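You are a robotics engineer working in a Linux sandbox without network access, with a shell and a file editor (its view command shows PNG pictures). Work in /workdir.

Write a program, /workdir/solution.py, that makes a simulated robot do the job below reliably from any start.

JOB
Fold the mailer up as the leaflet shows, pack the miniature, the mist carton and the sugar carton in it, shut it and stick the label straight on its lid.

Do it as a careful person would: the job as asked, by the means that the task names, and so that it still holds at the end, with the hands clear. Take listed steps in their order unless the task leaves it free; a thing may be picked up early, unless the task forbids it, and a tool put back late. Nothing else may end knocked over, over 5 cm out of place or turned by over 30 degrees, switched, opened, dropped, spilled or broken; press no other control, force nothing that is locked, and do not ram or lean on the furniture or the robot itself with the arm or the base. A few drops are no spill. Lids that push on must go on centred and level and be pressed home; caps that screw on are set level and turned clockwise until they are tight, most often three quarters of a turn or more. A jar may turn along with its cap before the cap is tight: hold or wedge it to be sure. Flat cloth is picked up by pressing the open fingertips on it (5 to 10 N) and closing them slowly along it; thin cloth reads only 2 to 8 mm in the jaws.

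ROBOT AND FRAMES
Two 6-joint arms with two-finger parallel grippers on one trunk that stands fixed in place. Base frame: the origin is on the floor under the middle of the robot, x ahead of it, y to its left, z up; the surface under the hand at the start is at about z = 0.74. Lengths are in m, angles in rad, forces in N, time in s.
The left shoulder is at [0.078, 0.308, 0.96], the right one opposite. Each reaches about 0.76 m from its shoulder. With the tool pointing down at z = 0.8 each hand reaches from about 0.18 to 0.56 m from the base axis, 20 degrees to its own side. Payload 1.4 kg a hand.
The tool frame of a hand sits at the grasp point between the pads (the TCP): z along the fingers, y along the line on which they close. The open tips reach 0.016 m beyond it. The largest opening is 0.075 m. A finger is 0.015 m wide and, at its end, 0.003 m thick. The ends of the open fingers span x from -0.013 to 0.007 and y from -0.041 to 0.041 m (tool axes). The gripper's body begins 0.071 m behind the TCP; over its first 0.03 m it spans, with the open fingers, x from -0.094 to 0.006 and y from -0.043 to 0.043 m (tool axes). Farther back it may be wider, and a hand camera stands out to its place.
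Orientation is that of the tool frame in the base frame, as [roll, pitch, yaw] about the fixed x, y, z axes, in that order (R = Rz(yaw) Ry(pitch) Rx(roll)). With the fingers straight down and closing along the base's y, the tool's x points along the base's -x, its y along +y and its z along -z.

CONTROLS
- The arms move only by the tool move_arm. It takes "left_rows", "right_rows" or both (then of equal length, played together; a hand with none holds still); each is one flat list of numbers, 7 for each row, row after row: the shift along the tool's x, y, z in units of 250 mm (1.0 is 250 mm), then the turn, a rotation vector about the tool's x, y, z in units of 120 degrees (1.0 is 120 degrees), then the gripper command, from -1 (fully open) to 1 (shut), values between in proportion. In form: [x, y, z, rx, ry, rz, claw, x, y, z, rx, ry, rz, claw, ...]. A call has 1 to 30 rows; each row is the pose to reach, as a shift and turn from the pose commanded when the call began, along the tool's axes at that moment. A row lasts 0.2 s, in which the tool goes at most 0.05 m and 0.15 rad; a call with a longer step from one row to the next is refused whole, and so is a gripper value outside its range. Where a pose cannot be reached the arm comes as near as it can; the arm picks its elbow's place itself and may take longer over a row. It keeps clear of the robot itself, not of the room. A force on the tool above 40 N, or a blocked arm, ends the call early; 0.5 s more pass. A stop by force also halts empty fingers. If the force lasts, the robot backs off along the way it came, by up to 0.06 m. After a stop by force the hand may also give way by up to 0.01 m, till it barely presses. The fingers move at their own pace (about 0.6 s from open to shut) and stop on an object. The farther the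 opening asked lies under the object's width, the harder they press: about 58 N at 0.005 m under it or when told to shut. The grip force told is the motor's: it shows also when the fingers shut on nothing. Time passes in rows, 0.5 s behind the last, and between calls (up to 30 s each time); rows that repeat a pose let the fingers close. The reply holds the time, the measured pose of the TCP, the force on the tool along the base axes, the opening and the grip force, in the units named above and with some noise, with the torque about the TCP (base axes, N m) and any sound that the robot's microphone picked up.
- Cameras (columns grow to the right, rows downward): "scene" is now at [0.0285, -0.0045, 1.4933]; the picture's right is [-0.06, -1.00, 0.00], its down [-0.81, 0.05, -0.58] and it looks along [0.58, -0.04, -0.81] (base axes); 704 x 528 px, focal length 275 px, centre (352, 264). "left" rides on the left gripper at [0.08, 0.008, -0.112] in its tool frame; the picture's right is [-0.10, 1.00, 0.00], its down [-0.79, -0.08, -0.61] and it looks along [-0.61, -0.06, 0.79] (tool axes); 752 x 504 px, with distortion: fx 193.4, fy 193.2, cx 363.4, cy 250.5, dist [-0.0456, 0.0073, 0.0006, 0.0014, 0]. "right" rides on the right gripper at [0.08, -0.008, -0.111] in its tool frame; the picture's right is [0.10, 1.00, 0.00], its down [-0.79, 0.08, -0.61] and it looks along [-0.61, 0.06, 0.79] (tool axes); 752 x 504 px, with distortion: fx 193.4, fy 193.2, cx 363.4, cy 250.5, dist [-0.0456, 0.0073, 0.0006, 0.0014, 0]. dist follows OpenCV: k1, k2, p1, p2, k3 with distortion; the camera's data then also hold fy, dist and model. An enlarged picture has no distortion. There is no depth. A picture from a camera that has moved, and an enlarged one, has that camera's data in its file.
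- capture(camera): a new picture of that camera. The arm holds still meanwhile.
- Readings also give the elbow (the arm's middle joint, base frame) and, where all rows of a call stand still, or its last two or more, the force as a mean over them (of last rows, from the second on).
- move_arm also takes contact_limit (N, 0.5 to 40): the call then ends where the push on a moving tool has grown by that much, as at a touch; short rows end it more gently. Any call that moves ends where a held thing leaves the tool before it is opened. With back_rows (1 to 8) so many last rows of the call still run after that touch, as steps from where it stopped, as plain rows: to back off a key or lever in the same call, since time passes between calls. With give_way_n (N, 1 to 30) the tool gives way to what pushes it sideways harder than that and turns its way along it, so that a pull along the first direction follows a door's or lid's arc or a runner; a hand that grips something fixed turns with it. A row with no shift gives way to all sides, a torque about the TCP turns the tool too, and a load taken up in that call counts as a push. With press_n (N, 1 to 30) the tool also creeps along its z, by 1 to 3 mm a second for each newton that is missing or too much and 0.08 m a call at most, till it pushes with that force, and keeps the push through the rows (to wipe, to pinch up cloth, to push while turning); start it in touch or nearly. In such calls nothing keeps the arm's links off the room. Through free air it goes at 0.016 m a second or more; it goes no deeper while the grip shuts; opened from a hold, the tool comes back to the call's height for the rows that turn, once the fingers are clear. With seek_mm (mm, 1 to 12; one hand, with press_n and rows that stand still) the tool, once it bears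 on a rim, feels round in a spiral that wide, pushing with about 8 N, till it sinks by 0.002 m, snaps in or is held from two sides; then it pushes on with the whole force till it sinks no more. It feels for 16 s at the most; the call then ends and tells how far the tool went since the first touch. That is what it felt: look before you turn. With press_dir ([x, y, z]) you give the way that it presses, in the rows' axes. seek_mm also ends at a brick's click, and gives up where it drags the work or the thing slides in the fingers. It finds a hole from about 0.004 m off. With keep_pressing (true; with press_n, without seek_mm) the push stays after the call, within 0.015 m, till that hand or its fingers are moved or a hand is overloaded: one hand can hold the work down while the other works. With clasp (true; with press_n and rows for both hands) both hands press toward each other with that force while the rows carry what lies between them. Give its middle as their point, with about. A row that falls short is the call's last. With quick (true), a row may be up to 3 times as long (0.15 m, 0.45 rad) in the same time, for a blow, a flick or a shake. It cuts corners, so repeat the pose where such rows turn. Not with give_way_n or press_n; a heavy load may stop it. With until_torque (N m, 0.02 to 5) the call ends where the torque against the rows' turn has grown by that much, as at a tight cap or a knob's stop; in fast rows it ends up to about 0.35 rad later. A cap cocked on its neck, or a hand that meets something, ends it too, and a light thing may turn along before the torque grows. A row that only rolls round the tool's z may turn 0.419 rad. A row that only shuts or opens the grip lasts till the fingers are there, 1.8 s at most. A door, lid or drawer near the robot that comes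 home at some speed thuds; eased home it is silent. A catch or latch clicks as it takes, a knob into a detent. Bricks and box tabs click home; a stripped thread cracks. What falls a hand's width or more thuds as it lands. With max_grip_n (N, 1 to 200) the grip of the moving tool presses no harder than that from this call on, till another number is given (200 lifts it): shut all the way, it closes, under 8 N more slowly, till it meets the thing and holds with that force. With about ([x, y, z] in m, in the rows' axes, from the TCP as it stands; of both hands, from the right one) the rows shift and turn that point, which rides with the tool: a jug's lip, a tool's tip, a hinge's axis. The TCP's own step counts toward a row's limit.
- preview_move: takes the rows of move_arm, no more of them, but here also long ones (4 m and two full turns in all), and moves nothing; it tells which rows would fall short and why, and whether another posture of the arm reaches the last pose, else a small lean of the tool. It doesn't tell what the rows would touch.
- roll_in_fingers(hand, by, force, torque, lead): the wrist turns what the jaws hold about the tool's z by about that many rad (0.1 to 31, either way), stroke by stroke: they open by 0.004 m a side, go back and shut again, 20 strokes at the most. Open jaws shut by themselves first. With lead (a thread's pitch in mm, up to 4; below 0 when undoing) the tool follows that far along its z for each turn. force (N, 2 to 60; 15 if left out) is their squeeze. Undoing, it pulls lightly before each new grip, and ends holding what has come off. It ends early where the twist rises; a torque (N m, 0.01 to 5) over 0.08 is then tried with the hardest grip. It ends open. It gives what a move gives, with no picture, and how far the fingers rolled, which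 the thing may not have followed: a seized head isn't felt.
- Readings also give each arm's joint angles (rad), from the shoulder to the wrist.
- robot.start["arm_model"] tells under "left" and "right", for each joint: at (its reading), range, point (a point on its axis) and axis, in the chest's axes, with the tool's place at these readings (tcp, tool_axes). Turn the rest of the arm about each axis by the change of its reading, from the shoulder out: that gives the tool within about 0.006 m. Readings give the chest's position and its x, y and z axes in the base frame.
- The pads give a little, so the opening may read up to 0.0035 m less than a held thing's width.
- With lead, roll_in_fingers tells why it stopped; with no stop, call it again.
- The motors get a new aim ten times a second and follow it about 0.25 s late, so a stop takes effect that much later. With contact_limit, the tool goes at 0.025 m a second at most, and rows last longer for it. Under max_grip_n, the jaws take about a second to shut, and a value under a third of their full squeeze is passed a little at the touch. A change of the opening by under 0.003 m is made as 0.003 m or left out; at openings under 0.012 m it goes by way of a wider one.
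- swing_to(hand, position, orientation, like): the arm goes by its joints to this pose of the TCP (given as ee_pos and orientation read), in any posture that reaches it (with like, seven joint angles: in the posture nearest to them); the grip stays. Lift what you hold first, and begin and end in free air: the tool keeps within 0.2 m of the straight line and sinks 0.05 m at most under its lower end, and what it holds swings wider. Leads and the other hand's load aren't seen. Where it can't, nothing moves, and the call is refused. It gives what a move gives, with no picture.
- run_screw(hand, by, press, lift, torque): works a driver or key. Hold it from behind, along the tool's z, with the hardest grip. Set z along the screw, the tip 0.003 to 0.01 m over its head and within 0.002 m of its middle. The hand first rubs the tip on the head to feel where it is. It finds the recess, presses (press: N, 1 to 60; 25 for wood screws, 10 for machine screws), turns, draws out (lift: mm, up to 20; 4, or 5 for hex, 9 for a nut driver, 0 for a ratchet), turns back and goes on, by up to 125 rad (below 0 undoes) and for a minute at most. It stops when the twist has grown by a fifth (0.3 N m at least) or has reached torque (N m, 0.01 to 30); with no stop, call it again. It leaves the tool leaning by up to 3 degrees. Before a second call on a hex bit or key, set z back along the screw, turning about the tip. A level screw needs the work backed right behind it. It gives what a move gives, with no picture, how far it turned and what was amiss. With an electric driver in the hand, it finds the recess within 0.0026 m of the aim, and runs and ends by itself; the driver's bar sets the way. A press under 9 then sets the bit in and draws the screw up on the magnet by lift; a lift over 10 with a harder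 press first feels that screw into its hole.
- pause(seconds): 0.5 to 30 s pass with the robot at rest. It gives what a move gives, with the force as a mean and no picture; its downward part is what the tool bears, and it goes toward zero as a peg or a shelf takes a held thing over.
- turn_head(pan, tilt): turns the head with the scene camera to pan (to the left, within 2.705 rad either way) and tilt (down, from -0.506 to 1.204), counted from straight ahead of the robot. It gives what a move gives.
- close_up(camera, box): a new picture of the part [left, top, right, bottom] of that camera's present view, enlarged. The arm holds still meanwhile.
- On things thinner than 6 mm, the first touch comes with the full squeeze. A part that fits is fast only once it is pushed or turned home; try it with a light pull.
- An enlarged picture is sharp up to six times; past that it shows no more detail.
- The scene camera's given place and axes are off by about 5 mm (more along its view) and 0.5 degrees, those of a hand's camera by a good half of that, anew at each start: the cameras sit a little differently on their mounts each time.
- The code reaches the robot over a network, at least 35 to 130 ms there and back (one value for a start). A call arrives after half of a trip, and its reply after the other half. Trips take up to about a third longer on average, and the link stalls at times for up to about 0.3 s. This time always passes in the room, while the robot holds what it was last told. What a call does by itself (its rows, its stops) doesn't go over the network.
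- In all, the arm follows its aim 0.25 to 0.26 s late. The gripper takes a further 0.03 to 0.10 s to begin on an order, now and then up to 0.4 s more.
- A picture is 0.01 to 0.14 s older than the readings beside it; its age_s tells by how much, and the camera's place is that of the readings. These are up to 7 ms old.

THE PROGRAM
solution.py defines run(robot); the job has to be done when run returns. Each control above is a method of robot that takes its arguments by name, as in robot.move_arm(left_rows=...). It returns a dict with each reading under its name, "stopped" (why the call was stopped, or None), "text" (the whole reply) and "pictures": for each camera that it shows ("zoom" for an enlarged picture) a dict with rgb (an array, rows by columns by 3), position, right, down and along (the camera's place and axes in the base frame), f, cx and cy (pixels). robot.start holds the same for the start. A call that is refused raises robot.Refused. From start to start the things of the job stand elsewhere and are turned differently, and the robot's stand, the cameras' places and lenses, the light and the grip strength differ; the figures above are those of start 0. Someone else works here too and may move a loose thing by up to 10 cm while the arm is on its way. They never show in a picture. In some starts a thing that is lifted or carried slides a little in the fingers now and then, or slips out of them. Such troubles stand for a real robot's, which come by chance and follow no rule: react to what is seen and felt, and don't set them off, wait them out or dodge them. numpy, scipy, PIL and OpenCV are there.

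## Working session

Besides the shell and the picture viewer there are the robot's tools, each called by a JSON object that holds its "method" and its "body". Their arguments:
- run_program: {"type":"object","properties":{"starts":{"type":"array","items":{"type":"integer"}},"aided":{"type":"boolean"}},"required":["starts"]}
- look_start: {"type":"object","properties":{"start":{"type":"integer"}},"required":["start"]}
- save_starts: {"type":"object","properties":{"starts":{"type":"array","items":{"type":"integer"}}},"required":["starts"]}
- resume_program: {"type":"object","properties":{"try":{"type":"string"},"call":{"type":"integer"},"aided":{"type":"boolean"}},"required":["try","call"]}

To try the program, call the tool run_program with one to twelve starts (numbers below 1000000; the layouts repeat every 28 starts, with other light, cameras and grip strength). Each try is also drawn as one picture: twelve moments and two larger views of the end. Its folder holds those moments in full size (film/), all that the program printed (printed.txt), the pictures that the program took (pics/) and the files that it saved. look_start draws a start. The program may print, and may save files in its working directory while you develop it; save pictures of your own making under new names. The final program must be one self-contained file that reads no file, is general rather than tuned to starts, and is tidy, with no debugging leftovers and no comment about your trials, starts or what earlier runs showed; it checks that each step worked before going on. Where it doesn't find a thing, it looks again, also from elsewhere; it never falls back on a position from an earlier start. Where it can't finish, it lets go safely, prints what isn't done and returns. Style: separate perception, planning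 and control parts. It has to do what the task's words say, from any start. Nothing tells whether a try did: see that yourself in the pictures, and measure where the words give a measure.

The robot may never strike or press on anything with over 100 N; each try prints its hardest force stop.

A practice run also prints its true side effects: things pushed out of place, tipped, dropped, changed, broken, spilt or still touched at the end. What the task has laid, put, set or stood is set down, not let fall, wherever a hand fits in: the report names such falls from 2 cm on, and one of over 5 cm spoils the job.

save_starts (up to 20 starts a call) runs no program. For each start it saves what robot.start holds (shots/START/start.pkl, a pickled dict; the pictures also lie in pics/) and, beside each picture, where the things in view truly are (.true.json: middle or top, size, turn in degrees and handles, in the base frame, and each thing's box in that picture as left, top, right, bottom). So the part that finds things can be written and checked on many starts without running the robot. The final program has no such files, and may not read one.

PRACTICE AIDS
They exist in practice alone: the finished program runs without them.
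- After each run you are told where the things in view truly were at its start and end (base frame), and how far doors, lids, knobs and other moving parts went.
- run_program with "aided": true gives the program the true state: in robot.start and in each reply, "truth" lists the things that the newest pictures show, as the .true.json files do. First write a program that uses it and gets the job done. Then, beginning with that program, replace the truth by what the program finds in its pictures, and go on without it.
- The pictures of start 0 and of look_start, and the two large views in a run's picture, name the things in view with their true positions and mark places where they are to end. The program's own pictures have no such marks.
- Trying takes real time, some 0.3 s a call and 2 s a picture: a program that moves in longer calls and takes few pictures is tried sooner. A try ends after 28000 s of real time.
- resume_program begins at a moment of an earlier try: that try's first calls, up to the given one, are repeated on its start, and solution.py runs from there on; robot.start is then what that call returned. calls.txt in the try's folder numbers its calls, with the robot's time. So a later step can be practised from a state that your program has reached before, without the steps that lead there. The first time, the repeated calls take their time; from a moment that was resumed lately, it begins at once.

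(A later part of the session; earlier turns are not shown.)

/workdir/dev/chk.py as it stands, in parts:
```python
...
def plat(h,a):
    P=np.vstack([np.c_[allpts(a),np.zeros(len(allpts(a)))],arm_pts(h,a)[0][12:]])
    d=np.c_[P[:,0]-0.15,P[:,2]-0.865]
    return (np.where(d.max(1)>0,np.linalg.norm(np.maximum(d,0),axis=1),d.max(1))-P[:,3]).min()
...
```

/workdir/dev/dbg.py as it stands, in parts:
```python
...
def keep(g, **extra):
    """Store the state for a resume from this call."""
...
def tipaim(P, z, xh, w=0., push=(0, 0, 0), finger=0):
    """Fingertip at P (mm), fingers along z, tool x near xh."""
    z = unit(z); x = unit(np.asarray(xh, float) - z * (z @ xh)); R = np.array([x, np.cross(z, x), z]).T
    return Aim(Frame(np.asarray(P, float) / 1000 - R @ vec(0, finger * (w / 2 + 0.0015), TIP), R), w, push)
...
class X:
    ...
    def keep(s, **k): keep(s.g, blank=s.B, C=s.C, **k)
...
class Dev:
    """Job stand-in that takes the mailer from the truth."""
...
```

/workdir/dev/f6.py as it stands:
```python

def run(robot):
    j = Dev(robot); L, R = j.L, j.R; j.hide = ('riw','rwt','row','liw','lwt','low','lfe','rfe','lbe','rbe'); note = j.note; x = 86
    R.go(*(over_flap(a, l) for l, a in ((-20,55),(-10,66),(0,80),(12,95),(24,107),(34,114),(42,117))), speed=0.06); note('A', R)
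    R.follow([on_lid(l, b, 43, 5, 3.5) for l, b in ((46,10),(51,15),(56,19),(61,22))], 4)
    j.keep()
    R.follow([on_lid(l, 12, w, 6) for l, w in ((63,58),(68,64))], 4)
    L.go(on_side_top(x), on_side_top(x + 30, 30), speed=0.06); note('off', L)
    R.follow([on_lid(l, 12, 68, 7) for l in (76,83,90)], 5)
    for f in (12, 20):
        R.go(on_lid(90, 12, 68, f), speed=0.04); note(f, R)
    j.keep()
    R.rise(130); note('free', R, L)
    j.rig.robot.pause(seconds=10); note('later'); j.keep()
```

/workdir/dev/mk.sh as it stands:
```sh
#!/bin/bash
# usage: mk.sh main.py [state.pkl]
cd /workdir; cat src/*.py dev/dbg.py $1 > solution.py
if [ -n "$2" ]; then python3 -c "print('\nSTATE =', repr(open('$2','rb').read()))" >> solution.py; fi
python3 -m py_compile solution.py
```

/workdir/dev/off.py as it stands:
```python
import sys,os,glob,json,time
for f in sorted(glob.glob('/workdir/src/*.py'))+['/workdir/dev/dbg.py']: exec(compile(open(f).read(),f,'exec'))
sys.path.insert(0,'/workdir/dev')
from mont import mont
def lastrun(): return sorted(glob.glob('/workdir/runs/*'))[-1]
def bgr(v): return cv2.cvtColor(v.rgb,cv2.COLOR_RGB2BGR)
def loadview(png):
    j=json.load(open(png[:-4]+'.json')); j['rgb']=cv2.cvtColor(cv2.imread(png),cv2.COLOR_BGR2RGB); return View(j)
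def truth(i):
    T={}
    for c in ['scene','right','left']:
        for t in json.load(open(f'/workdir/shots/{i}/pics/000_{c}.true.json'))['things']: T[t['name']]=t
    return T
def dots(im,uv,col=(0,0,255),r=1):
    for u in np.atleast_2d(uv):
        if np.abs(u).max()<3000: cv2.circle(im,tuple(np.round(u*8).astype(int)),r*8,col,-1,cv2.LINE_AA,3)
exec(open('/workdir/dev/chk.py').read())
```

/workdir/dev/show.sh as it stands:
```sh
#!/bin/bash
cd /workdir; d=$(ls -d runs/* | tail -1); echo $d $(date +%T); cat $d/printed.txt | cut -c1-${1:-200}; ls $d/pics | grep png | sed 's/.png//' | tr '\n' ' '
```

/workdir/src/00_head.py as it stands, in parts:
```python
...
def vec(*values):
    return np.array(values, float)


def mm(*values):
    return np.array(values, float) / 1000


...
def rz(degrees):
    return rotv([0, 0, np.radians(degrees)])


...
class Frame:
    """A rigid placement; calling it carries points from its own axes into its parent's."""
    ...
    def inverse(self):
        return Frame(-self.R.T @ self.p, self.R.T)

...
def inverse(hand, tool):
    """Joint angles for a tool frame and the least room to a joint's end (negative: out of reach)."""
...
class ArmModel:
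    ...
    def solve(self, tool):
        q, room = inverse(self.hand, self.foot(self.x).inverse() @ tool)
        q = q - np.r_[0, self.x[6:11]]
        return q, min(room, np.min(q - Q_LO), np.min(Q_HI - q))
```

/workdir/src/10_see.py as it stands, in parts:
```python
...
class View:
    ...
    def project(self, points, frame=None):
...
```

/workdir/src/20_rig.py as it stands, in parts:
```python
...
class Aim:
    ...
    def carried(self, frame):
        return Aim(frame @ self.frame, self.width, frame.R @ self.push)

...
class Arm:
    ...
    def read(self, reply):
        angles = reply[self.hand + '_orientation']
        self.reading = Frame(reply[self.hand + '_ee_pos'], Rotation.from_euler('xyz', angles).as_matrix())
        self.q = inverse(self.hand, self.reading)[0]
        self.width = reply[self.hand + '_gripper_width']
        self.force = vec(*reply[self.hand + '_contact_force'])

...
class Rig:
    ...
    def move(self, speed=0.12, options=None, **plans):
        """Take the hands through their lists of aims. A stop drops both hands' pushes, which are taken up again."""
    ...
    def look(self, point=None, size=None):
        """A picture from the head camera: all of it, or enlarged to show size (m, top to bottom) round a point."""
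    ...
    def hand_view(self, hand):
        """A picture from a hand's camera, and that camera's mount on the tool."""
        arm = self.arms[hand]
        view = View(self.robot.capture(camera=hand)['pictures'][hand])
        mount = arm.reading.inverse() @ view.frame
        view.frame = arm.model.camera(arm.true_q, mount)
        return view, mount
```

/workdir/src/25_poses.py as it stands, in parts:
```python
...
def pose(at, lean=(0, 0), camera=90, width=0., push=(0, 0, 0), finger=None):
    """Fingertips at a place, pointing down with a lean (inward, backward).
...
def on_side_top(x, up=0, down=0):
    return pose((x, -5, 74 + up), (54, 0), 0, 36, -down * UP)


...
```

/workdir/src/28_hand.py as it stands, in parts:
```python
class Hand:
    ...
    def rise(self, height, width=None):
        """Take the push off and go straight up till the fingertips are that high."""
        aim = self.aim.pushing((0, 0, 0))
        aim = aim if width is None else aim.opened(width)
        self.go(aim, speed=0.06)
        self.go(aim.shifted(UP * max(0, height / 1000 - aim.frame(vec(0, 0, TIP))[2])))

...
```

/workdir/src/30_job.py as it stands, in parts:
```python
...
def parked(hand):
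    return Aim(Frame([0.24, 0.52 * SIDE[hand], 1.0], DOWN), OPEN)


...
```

{"method": "resume_program", "body": {"try": "054_start5", "call": 671, "aided": true}}

```text
start 5: the program ran to its end; ended at 640 s after 47 calls; force stops 0; side effects: none; picture: runs/056_start5/film.png
truly, at the start (base frame, m): mailer middle [0.425, -0.045, 0.741], turned -96.0 degrees; miniature middle [0.374, 0.265, 0.75], turned -5.0 degrees; mailer inside top [0.429, -0.046, 0.743], turned -96.0 degrees; mist carton middle [0.59, 0.196, 0.748], turned -11.0 degrees; sugar carton middle [0.428, 0.373, 0.748], turned 153.0 degrees; label middle [0.407, -0.37, 0.815], turned -101.0 degrees; label feeder middle [0.456, -0.38, 0.777], turned -101.0 degrees; mailer right inner wall middle [0.405, -0.244, 0.741], turned to -0.0 degrees (shut 90.0, open 0.0); mailer right wall top middle [0.409, -0.208, 0.741], turned to -0.0 degrees (shut 90.0, open 0.0); mailer right front ear middle [0.336, -0.147, 0.741], turned to -0.0 degrees (shut 90.0, open 0.0); mailer right outer wall middle [0.412, -0.172, 0.741], turned to -0.0 degrees (shut 90.0, open 0.0); mailer right back ear middle [0.492, -0.163, 0.741], turned to 0.0 degrees (shut 90.0, open 0.0)
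truly, at the end (base frame, m): mailer middle [0.382, 0.007, 0.741], turned -89.0 degrees; miniature middle [0.374, 0.265, 0.75], turned -5.0 degrees; mist carton middle [0.59, 0.196, 0.748], turned -11.0 degrees; sugar carton middle [0.428, 0.373, 0.748], turned 153.0 degrees; mailer left wall top middle [0.38, 0.098, 0.809], turned to 81.8 degrees (shut 90.0, open 0.0); mailer left outer wall middle [0.38, 0.101, 0.775], turned to 89.7 degrees (shut 90.0, open 0.0); mailer left inner wall middle [0.38, 0.094, 0.777], turned to 97.5 degrees (shut 90.0, open 0.0); mailer left lid wing middle [0.383, 0.085, 0.783], turned to 100.3 degrees (shut 90.0, open 0.0); mailer lid middle [0.383, 0.007, 0.806], turned to 91.5 degrees (shut 90.0, open 0.0); mailer right wall top middle [0.384, -0.083, 0.809], turned to 80.5 degrees (shut 90.0, open 0.0); mailer front wall middle [0.335, 0.006, 0.775], turned to 89.2 degrees (shut 90.0, open 0.0); mailer tuck flap middle [0.338, 0.006, 0.774], turned to 88.1 degrees (shut 90.0, open 0.0); mailer right lid wing middle [0.386, -0.069, 0.783], turned to 102.3 degrees (shut 90.0, open 0.0); mailer right inner wall middle [0.384, -0.079, 0.777], turned to 98.8 degrees (shut 90.0, open 0.0); mailer right front ear middle [0.358, -0.083, 0.774], turned to 89.4 degrees (shut 90.0, open 0.0); mailer right outer wall middle [0.384, -0.086, 0.775], turned to 89.7 degrees (shut 90.0, open 0.0)
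truly, parts that move: mailer right inner wall turns from 90 (shut) to 0 (open) degrees: -0 at the start, -0 to 98.8 on the way, 98.8 at the end; mailer right wall top turns from 90 (shut) to 0 (open) degrees: -0 at the start, -0 to 80.5 on the way, 80.5 at the end; mailer right front ear turns from 90 (shut) to 0 (open) degrees: -0 at the start, -0 to 89.4 on the way, 89.4 at the end; mailer right outer wall turns from 90 (shut) to 0 (open) degrees: -0 at the start, -0 to 89.7 on the way, 89.7 at the end; mailer right back ear turns from 90 (shut) to 0 (open) degrees: 0 at the start, 0 to 0 on the way, 0 at the end; mailer left wall top turns from 90 (shut) to 0 (open) degrees: 81.5 at the start, 81.5 to 81.8 on the way, 81.8 at the end; mailer left outer wall turns from 90 (shut) to 0 (open) degrees: 90.4 at the start, 89.7 to 90.4 on the way, 89.7 at the end; mailer left inner wall turns from 90 (shut) to 0 (open) degrees: 97.8 at the start, 97.5 to 97.8 on the way, 97.5 at the end
#674 A R(26,-7,102 e 1,-1,-2 L -0,3,-4 w44) bw=91 fw=91 l=42 llw=100 rlw=102 tf=115 |box 0,-0,1 -0 t0
#677 [ 0.   3.5 -5. ] R(28,-7,101 e 3,3,1 L -0,2,-3 w43) fw=91 l=47 llw=100 rlw=102 tf=111 |box 1,3,1 1 t0
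#680 [-0.4  3.1 -5. ] R(27,-12,93 e 2,1,-3 L -0,2,-2 w43) fw=91 l=54 llw=100 rlw=102 tf=110 |box 1,3,1 1 t0
#683 [-0.4  2.5 -4. ] R(27,-14,89 e 2,1,-2 L -0,1,-0 w43) fw=90 l=58 llw=100 rlw=102 tf=110 |box 1,3,1 1 t0
#686 [-0.4  1.9 -3. ] R(26,-16,85 e 1,1,-1 L -0,0,1 w43) fw=90 l=60 llw=100 rlw=102 tf=110 |box 1,3,1 1 t0
kept 687
#689 [ 0.  0. -6.] R(25,-20,86 e 0,6,-1 L -0,-1,-8 w58) fw=89 l=57 llw=100 rlw=102 tf=109 |box 1,3,1 1 t0
#692 [ 0.1 -1.2 -4.7] R(25,-28,75 e 0,3,-7 L 0,-3,-2 w65) fw=89 l=69 llw=100 rlw=102 tf=105 |box 1,3,1 1 t0
#695 off L(116,-6,105 e -0,-1,1 L 2,-1,4 w36) fw=89 l=74 llw=100 rlw=102 tf=103 |box 3,-2,1 1 t0
#698 [ 0.  0. -7.] R(28,-40,64 e 3,-5,-11 L 0,-1,-5 w68) fw=89 l=86 llw=100 rlw=102 tf=94 |box 5,-5,1 -0 t0
#701 [ 0.6 -0.8 -2.9] R(29,-40,63 e 4,-3,-7 L 0,-1,-4 w68) fw=89 l=87 llw=100 rlw=102 tf=92 |box 5,-5,1 -0 t0
#704 [ 0.5 -1.  -2.1] R(28,-40,61 e 3,-2,-3 L -0,-0,-5 w68) fw=89 l=89 llw=100 rlw=102 tf=91 |box 5,-5,1 -0 t0
#707 12 R(30,-41,57 e 5,-3,-7 L -0,0,-13 w68) fw=89 l=92 llw=100 rlw=102 tf=88 |box 6,-6,1 -0 t0
#710 20 R(32,-42,55 e 7,-5,-9 L 0,-0,-21 w68) fw=89 l=92 llw=100 rlw=102 tf=88 |box 6,-6,1 -0 t0
kept 711
#715 free R(26,-36,130 e 1,2,-0 L 1,-1,3 w68) L(116,-6,105 e -0,-1,1 L 2,-1,4 w36) fw=89 l=92 llw=100 rlw=102 tf=88 |box 6,-6,1 -0 t0
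#717 later fw=89 l=92 llw=100 rlw=102 tf=88 |box 6,-6,1 -0 t0
kept 718
```

```bash
cd /workdir
cp dev/f6.py dev/close1.py
cat > dev/f7.py <<'E'

def run(robot):
    j = Dev(robot); L, R = j.L, j.R; g = j.rig
    L.rise(150); g.move(0.2, left=[parked('left')], right=[parked('right')])
    v = g.look(); T = g.robot.truth
    for k, t in T.items():
        if 'label' in k or 'lid' == k: print(t)
    lab = vec(*T['label']['centre'])
    g.look(lab, 0.2); g.look(j.box.frame(mm(0,0,60)), 0.25)
    for P, z in (((0.36,-0.30,0.86),(0.3,-0.1,-1)), ((0.30,-0.36,0.84),(1,0,-0.6))):
        a = tipaim(vec(*P)*1000, z, vec(-1,0,0.0) if z[0] < .5 else vec(0,1,0), 0.075)
        print(g.arms['right'].model.solve(a.frame)[1])
        try: g.move(0.2, right=[a])
        except Trouble as e: print(e); continue
        view, mount = g.hand_view('right'); u = view.project(lab)
        print(u)
        g.robot.close_up(camera='right', box=[int(max(0,u[0]-120)), int(max(0,u[1]-80)), int(min(752,u[0]+120)), int(min(504,u[1]+80))])
    j.keep()
E
dev/mk.sh dev/f7.py runs/056_start5/state718.pkl
```

```text
(no output)
```

{"method": "resume_program", "body": {"try": "056_start5", "call": 718, "aided": true}}

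```text
start 5: the program ran to its end; ended at 648 s after 14 calls; force stops 0; side effects: none; picture: runs/057_start5/film.png
truly, at the start (base frame, m): mailer middle [0.425, -0.045, 0.741], turned -96.0 degrees; miniature middle [0.374, 0.265, 0.75], turned -5.0 degrees; mailer inside top [0.429, -0.046, 0.743], turned -96.0 degrees; mist carton middle [0.59, 0.196, 0.748], turned -11.0 degrees; sugar carton middle [0.428, 0.373, 0.748], turned 153.0 degrees; label middle [0.407, -0.37, 0.815], turned -101.0 degrees; label feeder middle [0.456, -0.38, 0.777], turned -101.0 degrees; mailer right inner wall middle [0.405, -0.244, 0.741], turned to -0.0 degrees (shut 90.0, open 0.0); mailer right wall top middle [0.409, -0.208, 0.741], turned to -0.0 degrees (shut 90.0, open 0.0); mailer right front ear middle [0.336, -0.147, 0.741], turned to -0.0 degrees (shut 90.0, open 0.0); mailer right outer wall middle [0.412, -0.172, 0.741], turned to -0.0 degrees (shut 90.0, open 0.0); mailer right back ear middle [0.492, -0.163, 0.741], turned to 0.0 degrees (shut 90.0, open 0.0)
truly, at the end (base frame, m): mailer middle [0.382, 0.007, 0.741], turned -89.0 degrees; miniature middle [0.374, 0.265, 0.75], turned -5.0 degrees; mist carton middle [0.59, 0.196, 0.748], turned -11.0 degrees; sugar carton middle [0.428, 0.373, 0.748], turned 153.0 degrees; label middle [0.407, -0.37, 0.815], turned -101.0 degrees; label feeder middle [0.456, -0.38, 0.777], turned -101.0 degrees; mailer right wall top middle [0.384, -0.083, 0.809], turned to 80.5 degrees (shut 90.0, open 0.0); mailer right outer wall middle [0.384, -0.086, 0.775], turned to 89.7 degrees (shut 90.0, open 0.0); mailer right front ear middle [0.358, -0.083, 0.774], turned to 89.4 degrees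 (shut 90.0, open 0.0); mailer right inner wall middle [0.384, -0.079, 0.777], turned to 98.8 degrees (shut 90.0, open 0.0); mailer right lid wing middle [0.386, -0.069, 0.783], turned to 102.3 degrees (shut 90.0, open 0.0); mailer lid middle [0.383, 0.007, 0.806], turned to 91.5 degrees (shut 90.0, open 0.0); mailer front wall middle [0.335, 0.006, 0.775], turned to 89.2 degrees (shut 90.0, open 0.0); mailer tuck flap middle [0.338, 0.006, 0.774], turned to 88.1 degrees (shut 90.0, open 0.0); mailer back wall middle [0.428, 0.008, 0.775], turned to 91.1 degrees (shut 90.0, open 0.0); mailer left lid wing middle [0.383, 0.085, 0.783], turned to 100.3 degrees (shut 90.0, open 0.0)
truly, parts that move: mailer right inner wall turns from 90 (shut) to 0 (open) degrees: -0 at the start, -0 to 98.8 on the way, 98.8 at the end; mailer right wall top turns from 90 (shut) to 0 (open) degrees: -0 at the start, -0 to 80.5 on the way, 80.5 at the end; mailer right front ear turns from 90 (shut) to 0 (open) degrees: -0 at the start, -0 to 89.4 on the way, 89.4 at the end; mailer right outer wall turns from 90 (shut) to 0 (open) degrees: -0 at the start, -0 to 89.7 on the way, 89.7 at the end; mailer right back ear turns from 90 (shut) to 0 (open) degrees: 0 at the start, 0 to 0 on the way, 0 at the end; mailer left wall top turns from 90 (shut) to 0 (open) degrees: 81.5 at the start, 81.5 to 81.8 on the way, 81.8 at the end; mailer left outer wall turns from 90 (shut) to 0 (open) degrees: 90.4 at the start, 89.7 to 90.4 on the way, 89.7 at the end; mailer left inner wall turns from 90 (shut) to 0 (open) degrees: 97.8 at the start, 97.5 to 97.8 on the way, 97.5 at the end
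{'name': 'label', 'centre': [0.407, -0.37, 0.815], 'size': [0.048, 0.066, 0.0], 'yaw': -101.0, 'tilt': 0, 'foot_top_z': [0.815, 0.816]}
{'name': 'label feeder', 'centre': [0.456, -0.38, 0.777], 'size': [0.12, 0.118, 0.075], 'yaw': -101.0, 'tilt': 0, 'foot_top_z': [0.74, 0.815]}
0.8691980528363326
[299.8756 222.2851]
-0.10054294748051662
the right hand cannot reach [ 0.286 -0.36   0.848]
kept 732
```

```bash
cd /workdir; dev/show.sh 400; cat dev/mont.py
```

```text
runs/057_start5 14:11:43
{'name': 'label', 'centre': [0.407, -0.37, 0.815], 'size': [0.048, 0.066, 0.0], 'yaw': -101.0, 'tilt': 0, 'foot_top_z': [0.815, 0.816]}
{'name': 'label feeder', 'centre': [0.456, -0.38, 0.777], 'size': [0.12, 0.118, 0.075], 'yaw': -101.0, 'tilt': 0, 'foot_top_z': [0.74, 0.815]}
0.8691980528363326
[299.8756 222.2851]
-0.10054294748051662
the right hand cannot reach [ 0.286 -0.36   0.848]
kept 732
784_zoom 785_scene 792_scene 793_zoom 794_zoom 797_right 798_zoom import sys,cv2,numpy as np
def mont(files,cols,out='pics/m.png',w=None,crop=None):
    ims=[]
    for f in files:
        im=cv2.imread(f) if isinstance(f,str) else f
        if crop: im=im[crop[1]:crop[3],crop[0]:crop[2]]
        if w: im=cv2.resize(im,(w,int(im.shape[0]*w/im.shape[1])),interpolation=cv2.INTER_AREA)
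        im=im.copy()
        if isinstance(f,str): cv2.putText(im,f.split('/')[-1][:-4],(4,16),0,0.5,(0,255,255),1)
        ims.append(im)
    H=max(i.shape[0] for i in ims);W=max(i.shape[1] for i in ims)
    rows=(len(ims)+cols-1)//cols
    o=np.zeros((rows*H,cols*W,3),np.uint8)
    for k,i in enumerate(ims): o[k//cols*H:k//cols*H+i.shape[0],k%cols*W:k%cols*W+i.shape[1]]=i
    cv2.imwrite(out,o)
if __name__=='__main__':
    mont(sys.argv[3:],int(sys.argv[1]),w=int(sys.argv[2]) or None)
```

```bash
cd /workdir; d=runs/057_start5/pics; python3 dev/mont.py 2 640 $d/793_zoom.png $d/794_zoom.png $d/797_right.png $d/798_zoom.png
```

```text
(no output)
```

View /workdir/pics/m.png

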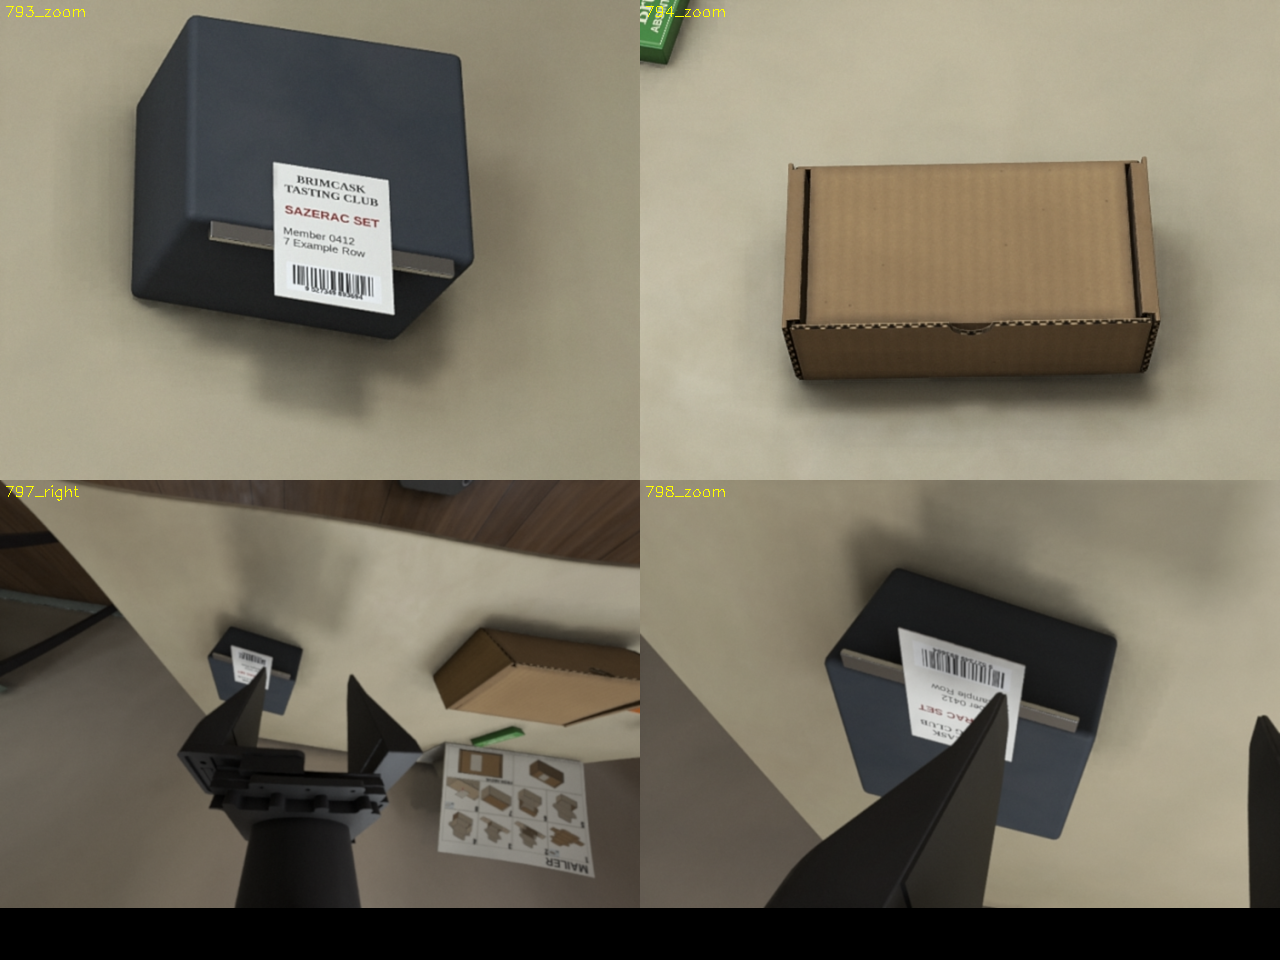

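```bash
cd /workdir; cat > /tmp/a.py <<'E'
exec(open('/workdir/dev/off.py').read())
for i in range(20):
    T=truth(i); f=lambda k:(f"{T[k]['centre'][0]*1000:4.0f},{T[k]['centre'][1]*1000:4.0f},{T[k]['yaw']:4.0f}" if k in T else '      ?       ')
    s=f"{i:2d} box {f('mailer')} | mini {f('miniature')} | mist {f('mist carton')} | sugar {f('sugar carton')} | lab {f('label')}"
    if 'label' in T:
        F=Frame(T['label']['centre'],rz(T['label']['yaw']))
        ok=[]
        for lean in (30,40,50,60,70):
            best=max(min(inverse('right',a.frame)[1],plat('right',a)*10) for a in [pose((0,-22,0),(0,lean),c,20).carried(F) for c in (0,180)])
            ok.append(f'{best:5.2f}')
        s+=' '+' '.join(ok)
    print(s)
E
python3 /tmp/a.py; grep -h -i "label" start0/pics/*.json shots/0/pics/000_scene.true.json | head -c 600
```

```text
 0 box  472,-188,-115 | mini  372, 128,  23 | mist  470, 213, -78 | sugar  559, 101, -76 | lab  550,-471, -84  1.06  1.04  0.99  0.91  0.62
 1 box  460,  29,-130 | mini  348, 379,  31 | mist  400, 246,-131 | sugar  540, 383, 162 | lab  324,-419, -65  0.53  0.33  0.14 -0.03 -0.21
 2 box  399, -23,-119 | mini  423, 415,-161 | mist  423, 266,-130 | sugar  566, 301, -48 | lab  473,-344, -83  0.82  0.64  0.50  0.39  0.10
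 3 box  383,-100, -86 | mini  369, 195,  48 | mist  461, 336, 161 | sugar  491, 130, -75 | lab  389,-462,-103  0.62  0.45  0.31  0.21 -0.08
 4 box  420, -50, -95 | mini  465, 323, -29 | mist  565, 154,  82 | sugar  587, 311,  28 | lab  551,-352, -90  0.70  0.69  0.67  0.64  0.26
 5 box  425, -45, -96 | mini  374, 265,  -5 | mist  590, 196, -11 | sugar  428, 373, 153 | lab  407,-370,-101  0.48  0.31  0.15  0.05 -0.47
 6 box  391,   4, -79 | mini  311, 311,  66 | mist  449, 299,  33 | sugar  460, 407,  -5 | lab  321,-308,-105  0.25  0.11 -0.02 -0.12 -0.52
 7 box  372, -94, -81 | mini  467, 265, 126 | mist  535, 118, -36 | sugar  367, 403,-176 | lab  418,-403, -61  0.99  0.90  0.72  0.55  0.38
 8 box  329,-158,-113 | mini  333, 326,-147 | mist  526, -19,  43 | sugar  511, 215, -66 | lab  478,-415, -77  1.05  0.90  0.77  0.67  0.50
 9 box  407, -98, -96 | mini  366, 369,  95 | mist  528, 111, 109 | sugar  615, 227, 146 | lab  493,-399, -69  1.15  1.01  0.86  0.72  0.60
10 box  439,-134, -78 | mini  385, 201,  15 | mist  488,  98, -52 | sugar  575, 228,  60 | lab  611,-446,-118  0.82  0.80  0.77  0.72  0.57
11 box  357, -59,  57 | mini  247, 242, 112 | mist  348, 162, -57 | sugar  371, 279,-129 | lab  270,-424, -57  0.29  0.14  0.01 -0.15 -0.41
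12 box  431, -13,-156 | mini  331, 285,  52 | mist  570, 229, -79 | sugar  447, 347,  77 | lab  321,-432, -67  0.52  0.32  0.14 -0.05 -0.21
13 box  528, -81, 136 | mini  613, 236, -25 | mist  600, 396, 134 | sugar  415, 289, -25 | lab  441,-363, -94  0.64  0.46  0.31  0.21 -0.17
14 box  388, -42,-101 | mini  346, 261, 169 | mist  539, 128,-150 | sugar  463, 273,  73 | lab  547,-418, -63  0.97  0.97  0.82  0.67  0.54
15 box  467, -38, -80 | mini  458, 294,-175 | mist  582, 298,  65 | sugar  638, 410,  -8 | lab  384,-379, -93  0.47  0.31  0.17  0.07 -0.32
16 box  246, -65, -89 | mini  422, 177,-100 | mist  470, 319, -76 | sugar  509, 121,  -7 | lab  310,-408, -61  0.42  0.23  0.05 -0.09 -0.26
17 box  290, -65, -95 | mini  416, 206,-114 | mist  286, 259,  -9 | sugar  220, 120,  94 | lab  299,-440, -81  0.42  0.23  0.08 -0.08 -0.26
18 box  381, -32, -90 | mini  473, 344, -97 | mist  583, 349, -86 | sugar  518, 231, 171 | lab  421,-379,-108  0.57  0.40  0.25  0.15 -0.25
19 box  452, -44,-133 | mini  367, 164,  99 | mist  422, 283,-138 | sugar  488, 193,-178 | lab  437,-493, -76  1.10  0.94  0.78  0.62  0.47
{"time_s": 0.0, "things": [{"name": "mailer", "centre": [0.472, -0.188, 0.741], "size": [0.186, 0.093, 0.003], "yaw": -115.0, "tilt": 0, "foot_top_z": [0.74, 0.743], "box": [370, 265, 435, 308]}, {"name": "miniature", "centre": [0.372, 0.128, 0.75], "size": [0.098, 0.048, 0.02], "yaw": 23.0, "tilt": 0, "foot_top_z": [0.74, 0.76], "box": [288, 300, 316, 337]}, {"name": "mailer inside", "top": [0.476, -0.19, 0.743], "size": [0.142, 0.066], "yaw": -115.0}, {"name": "mist carton", "centre": [0.47, 0.213, 0.748], "size": [0.098, 0.03, 0.017], "yaw": -78.0, "tilt": 0, "foot_top_z": [0.74, 0.757], "b
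```

```bash
cd /workdir && ls -la src dev && wc -l src/*.py dev/*.py
```

```text
dev:
total 148
drwxr-xr-x 2 agent agent 4096 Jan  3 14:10 .
drwxr-xr-x 9 agent agent 4096 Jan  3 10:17 ..
-rw-r--r-- 1 agent agent 3281 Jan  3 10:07 base.py
-rw-r--r-- 1 agent agent 3080 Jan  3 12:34 chk.py
-rw-r--r-- 1 agent agent  778 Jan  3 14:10 close1.py
-rw-r--r-- 1 agent agent 9197 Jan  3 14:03 dbg.py
-rw-r--r-- 1 agent agent 1525 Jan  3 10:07 e1.py
-rw-r--r-- 1 agent agent 1148 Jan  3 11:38 e10.py
-rw-r--r-- 1 agent agent  892 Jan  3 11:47 e11.py
-rw-r--r-- 1 agent agent 1776 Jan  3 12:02 e12.py
-rw-r--r-- 1 agent agent 1889 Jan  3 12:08 e13.py
-rw-r--r-- 1 agent agent 1395 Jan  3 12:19 e14.py
-rw-r--r-- 1 agent agent 1658 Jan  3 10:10 e2.py
-rw-r--r-- 1 agent agent 1075 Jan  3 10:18 e3.py
-rw-r--r-- 1 agent agent 1257 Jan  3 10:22 e4.py
-rw-r--r-- 1 agent agent 1924 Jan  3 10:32 e5.py
-rw-r--r-- 1 agent agent 1405 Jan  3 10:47 e6.py
-rw-r--r-- 1 agent agent 1134 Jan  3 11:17 e7.py
-rw-r--r-- 1 agent agent 2565 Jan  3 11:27 e8.py
-rw-r--r-- 1 agent agent 2318 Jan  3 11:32 e9.py
-rw-r--r-- 1 agent agent  303 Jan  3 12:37 f1.py
-rw-r--r-- 1 agent agent  494 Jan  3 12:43 f2.py
-rw-r--r-- 1 agent agent  149 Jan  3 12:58 f3.py
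-rw-r--r-- 1 agent agent  169 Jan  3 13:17 f4.py
-rw-r--r-- 1 agent agent  641 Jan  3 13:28 f5.py
-rw-r--r-- 1 agent agent  778 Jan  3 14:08 f6.py
-rw-r--r-- 1 agent agent  893 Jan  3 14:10 f7.py
-rw-r--r-- 1 agent agent  756 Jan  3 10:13 geom.py
-rw-r--r-- 1 agent agent 1671 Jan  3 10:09 kin.py
-rwxr-xr-x 1 agent agent  237 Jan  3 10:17 mk.sh
-rw-r--r-- 1 agent agent  811 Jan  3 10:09 mont.py
-rw-r--r-- 1 agent agent  844 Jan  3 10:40 off.py
-rw-r--r-- 1 agent agent  585 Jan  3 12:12 p13.py
-rwxr-xr-x 1 agent agent  168 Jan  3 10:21 show.sh
-rw-r--r-- 1 agent agent 1299 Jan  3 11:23 spheres.pkl

src:
total 72
drwxr-xr-x 2 agent agent  4096 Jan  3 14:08 .
drwxr-xr-x 9 agent agent  4096 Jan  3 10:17 ..
-rw-r--r-- 1 agent agent  6520 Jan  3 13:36 00_head.py
-rw-r--r-- 1 agent agent  4193 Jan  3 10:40 05_model.py
-rw-r--r-- 1 agent agent  6580 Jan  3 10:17 10_see.py
-rw-r--r-- 1 agent agent 10584 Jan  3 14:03 20_rig.py
-rw-r--r-- 1 agent agent  7182 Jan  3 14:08 25_poses.py
-rw-r--r-- 1 agent agent  2212 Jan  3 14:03 28_hand.py
-rw-r--r-- 1 agent agent  2285 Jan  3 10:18 30_job.py
-rw-r--r-- 1 agent agent   750 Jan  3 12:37 35_slide.py
-rw-r--r-- 1 agent agent  7855 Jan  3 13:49 40_fold.py
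  189 src/00_head.py
   80 src/05_model.py
  126 src/10_see.py
  226 src/20_rig.py
  152 src/25_poses.py
   56 src/28_hand.py
   43 src/30_job.py
   15 src/35_slide.py
  183 src/40_fold.py
   83 dev/base.py
   49 dev/chk.py
   14 dev/close1.py
  162 dev/dbg.py
   22 dev/e1.py
   21 dev/e10.py
   16 dev/e11.py
   24 dev/e12.py
   29 dev/e13.py
   21 dev/e14.py
   34 dev/e2.py
   21 dev/e3.py
   17 dev/e4.py
   32 dev/e5.py
   25 dev/e6.py
   20 dev/e7.py
   38 dev/e8.py
   36 dev/e9.py
    8 dev/f1.py
   14 dev/f2.py
    5 dev/f3.py
    5 dev/f4.py
   10 dev/f5.py
   14 dev/f6.py
   18 dev/f7.py
    9 dev/geom.py
   42 dev/kin.py
   17 dev/mont.py
   17 dev/off.py
    8 dev/p13.py
 1901 total
```

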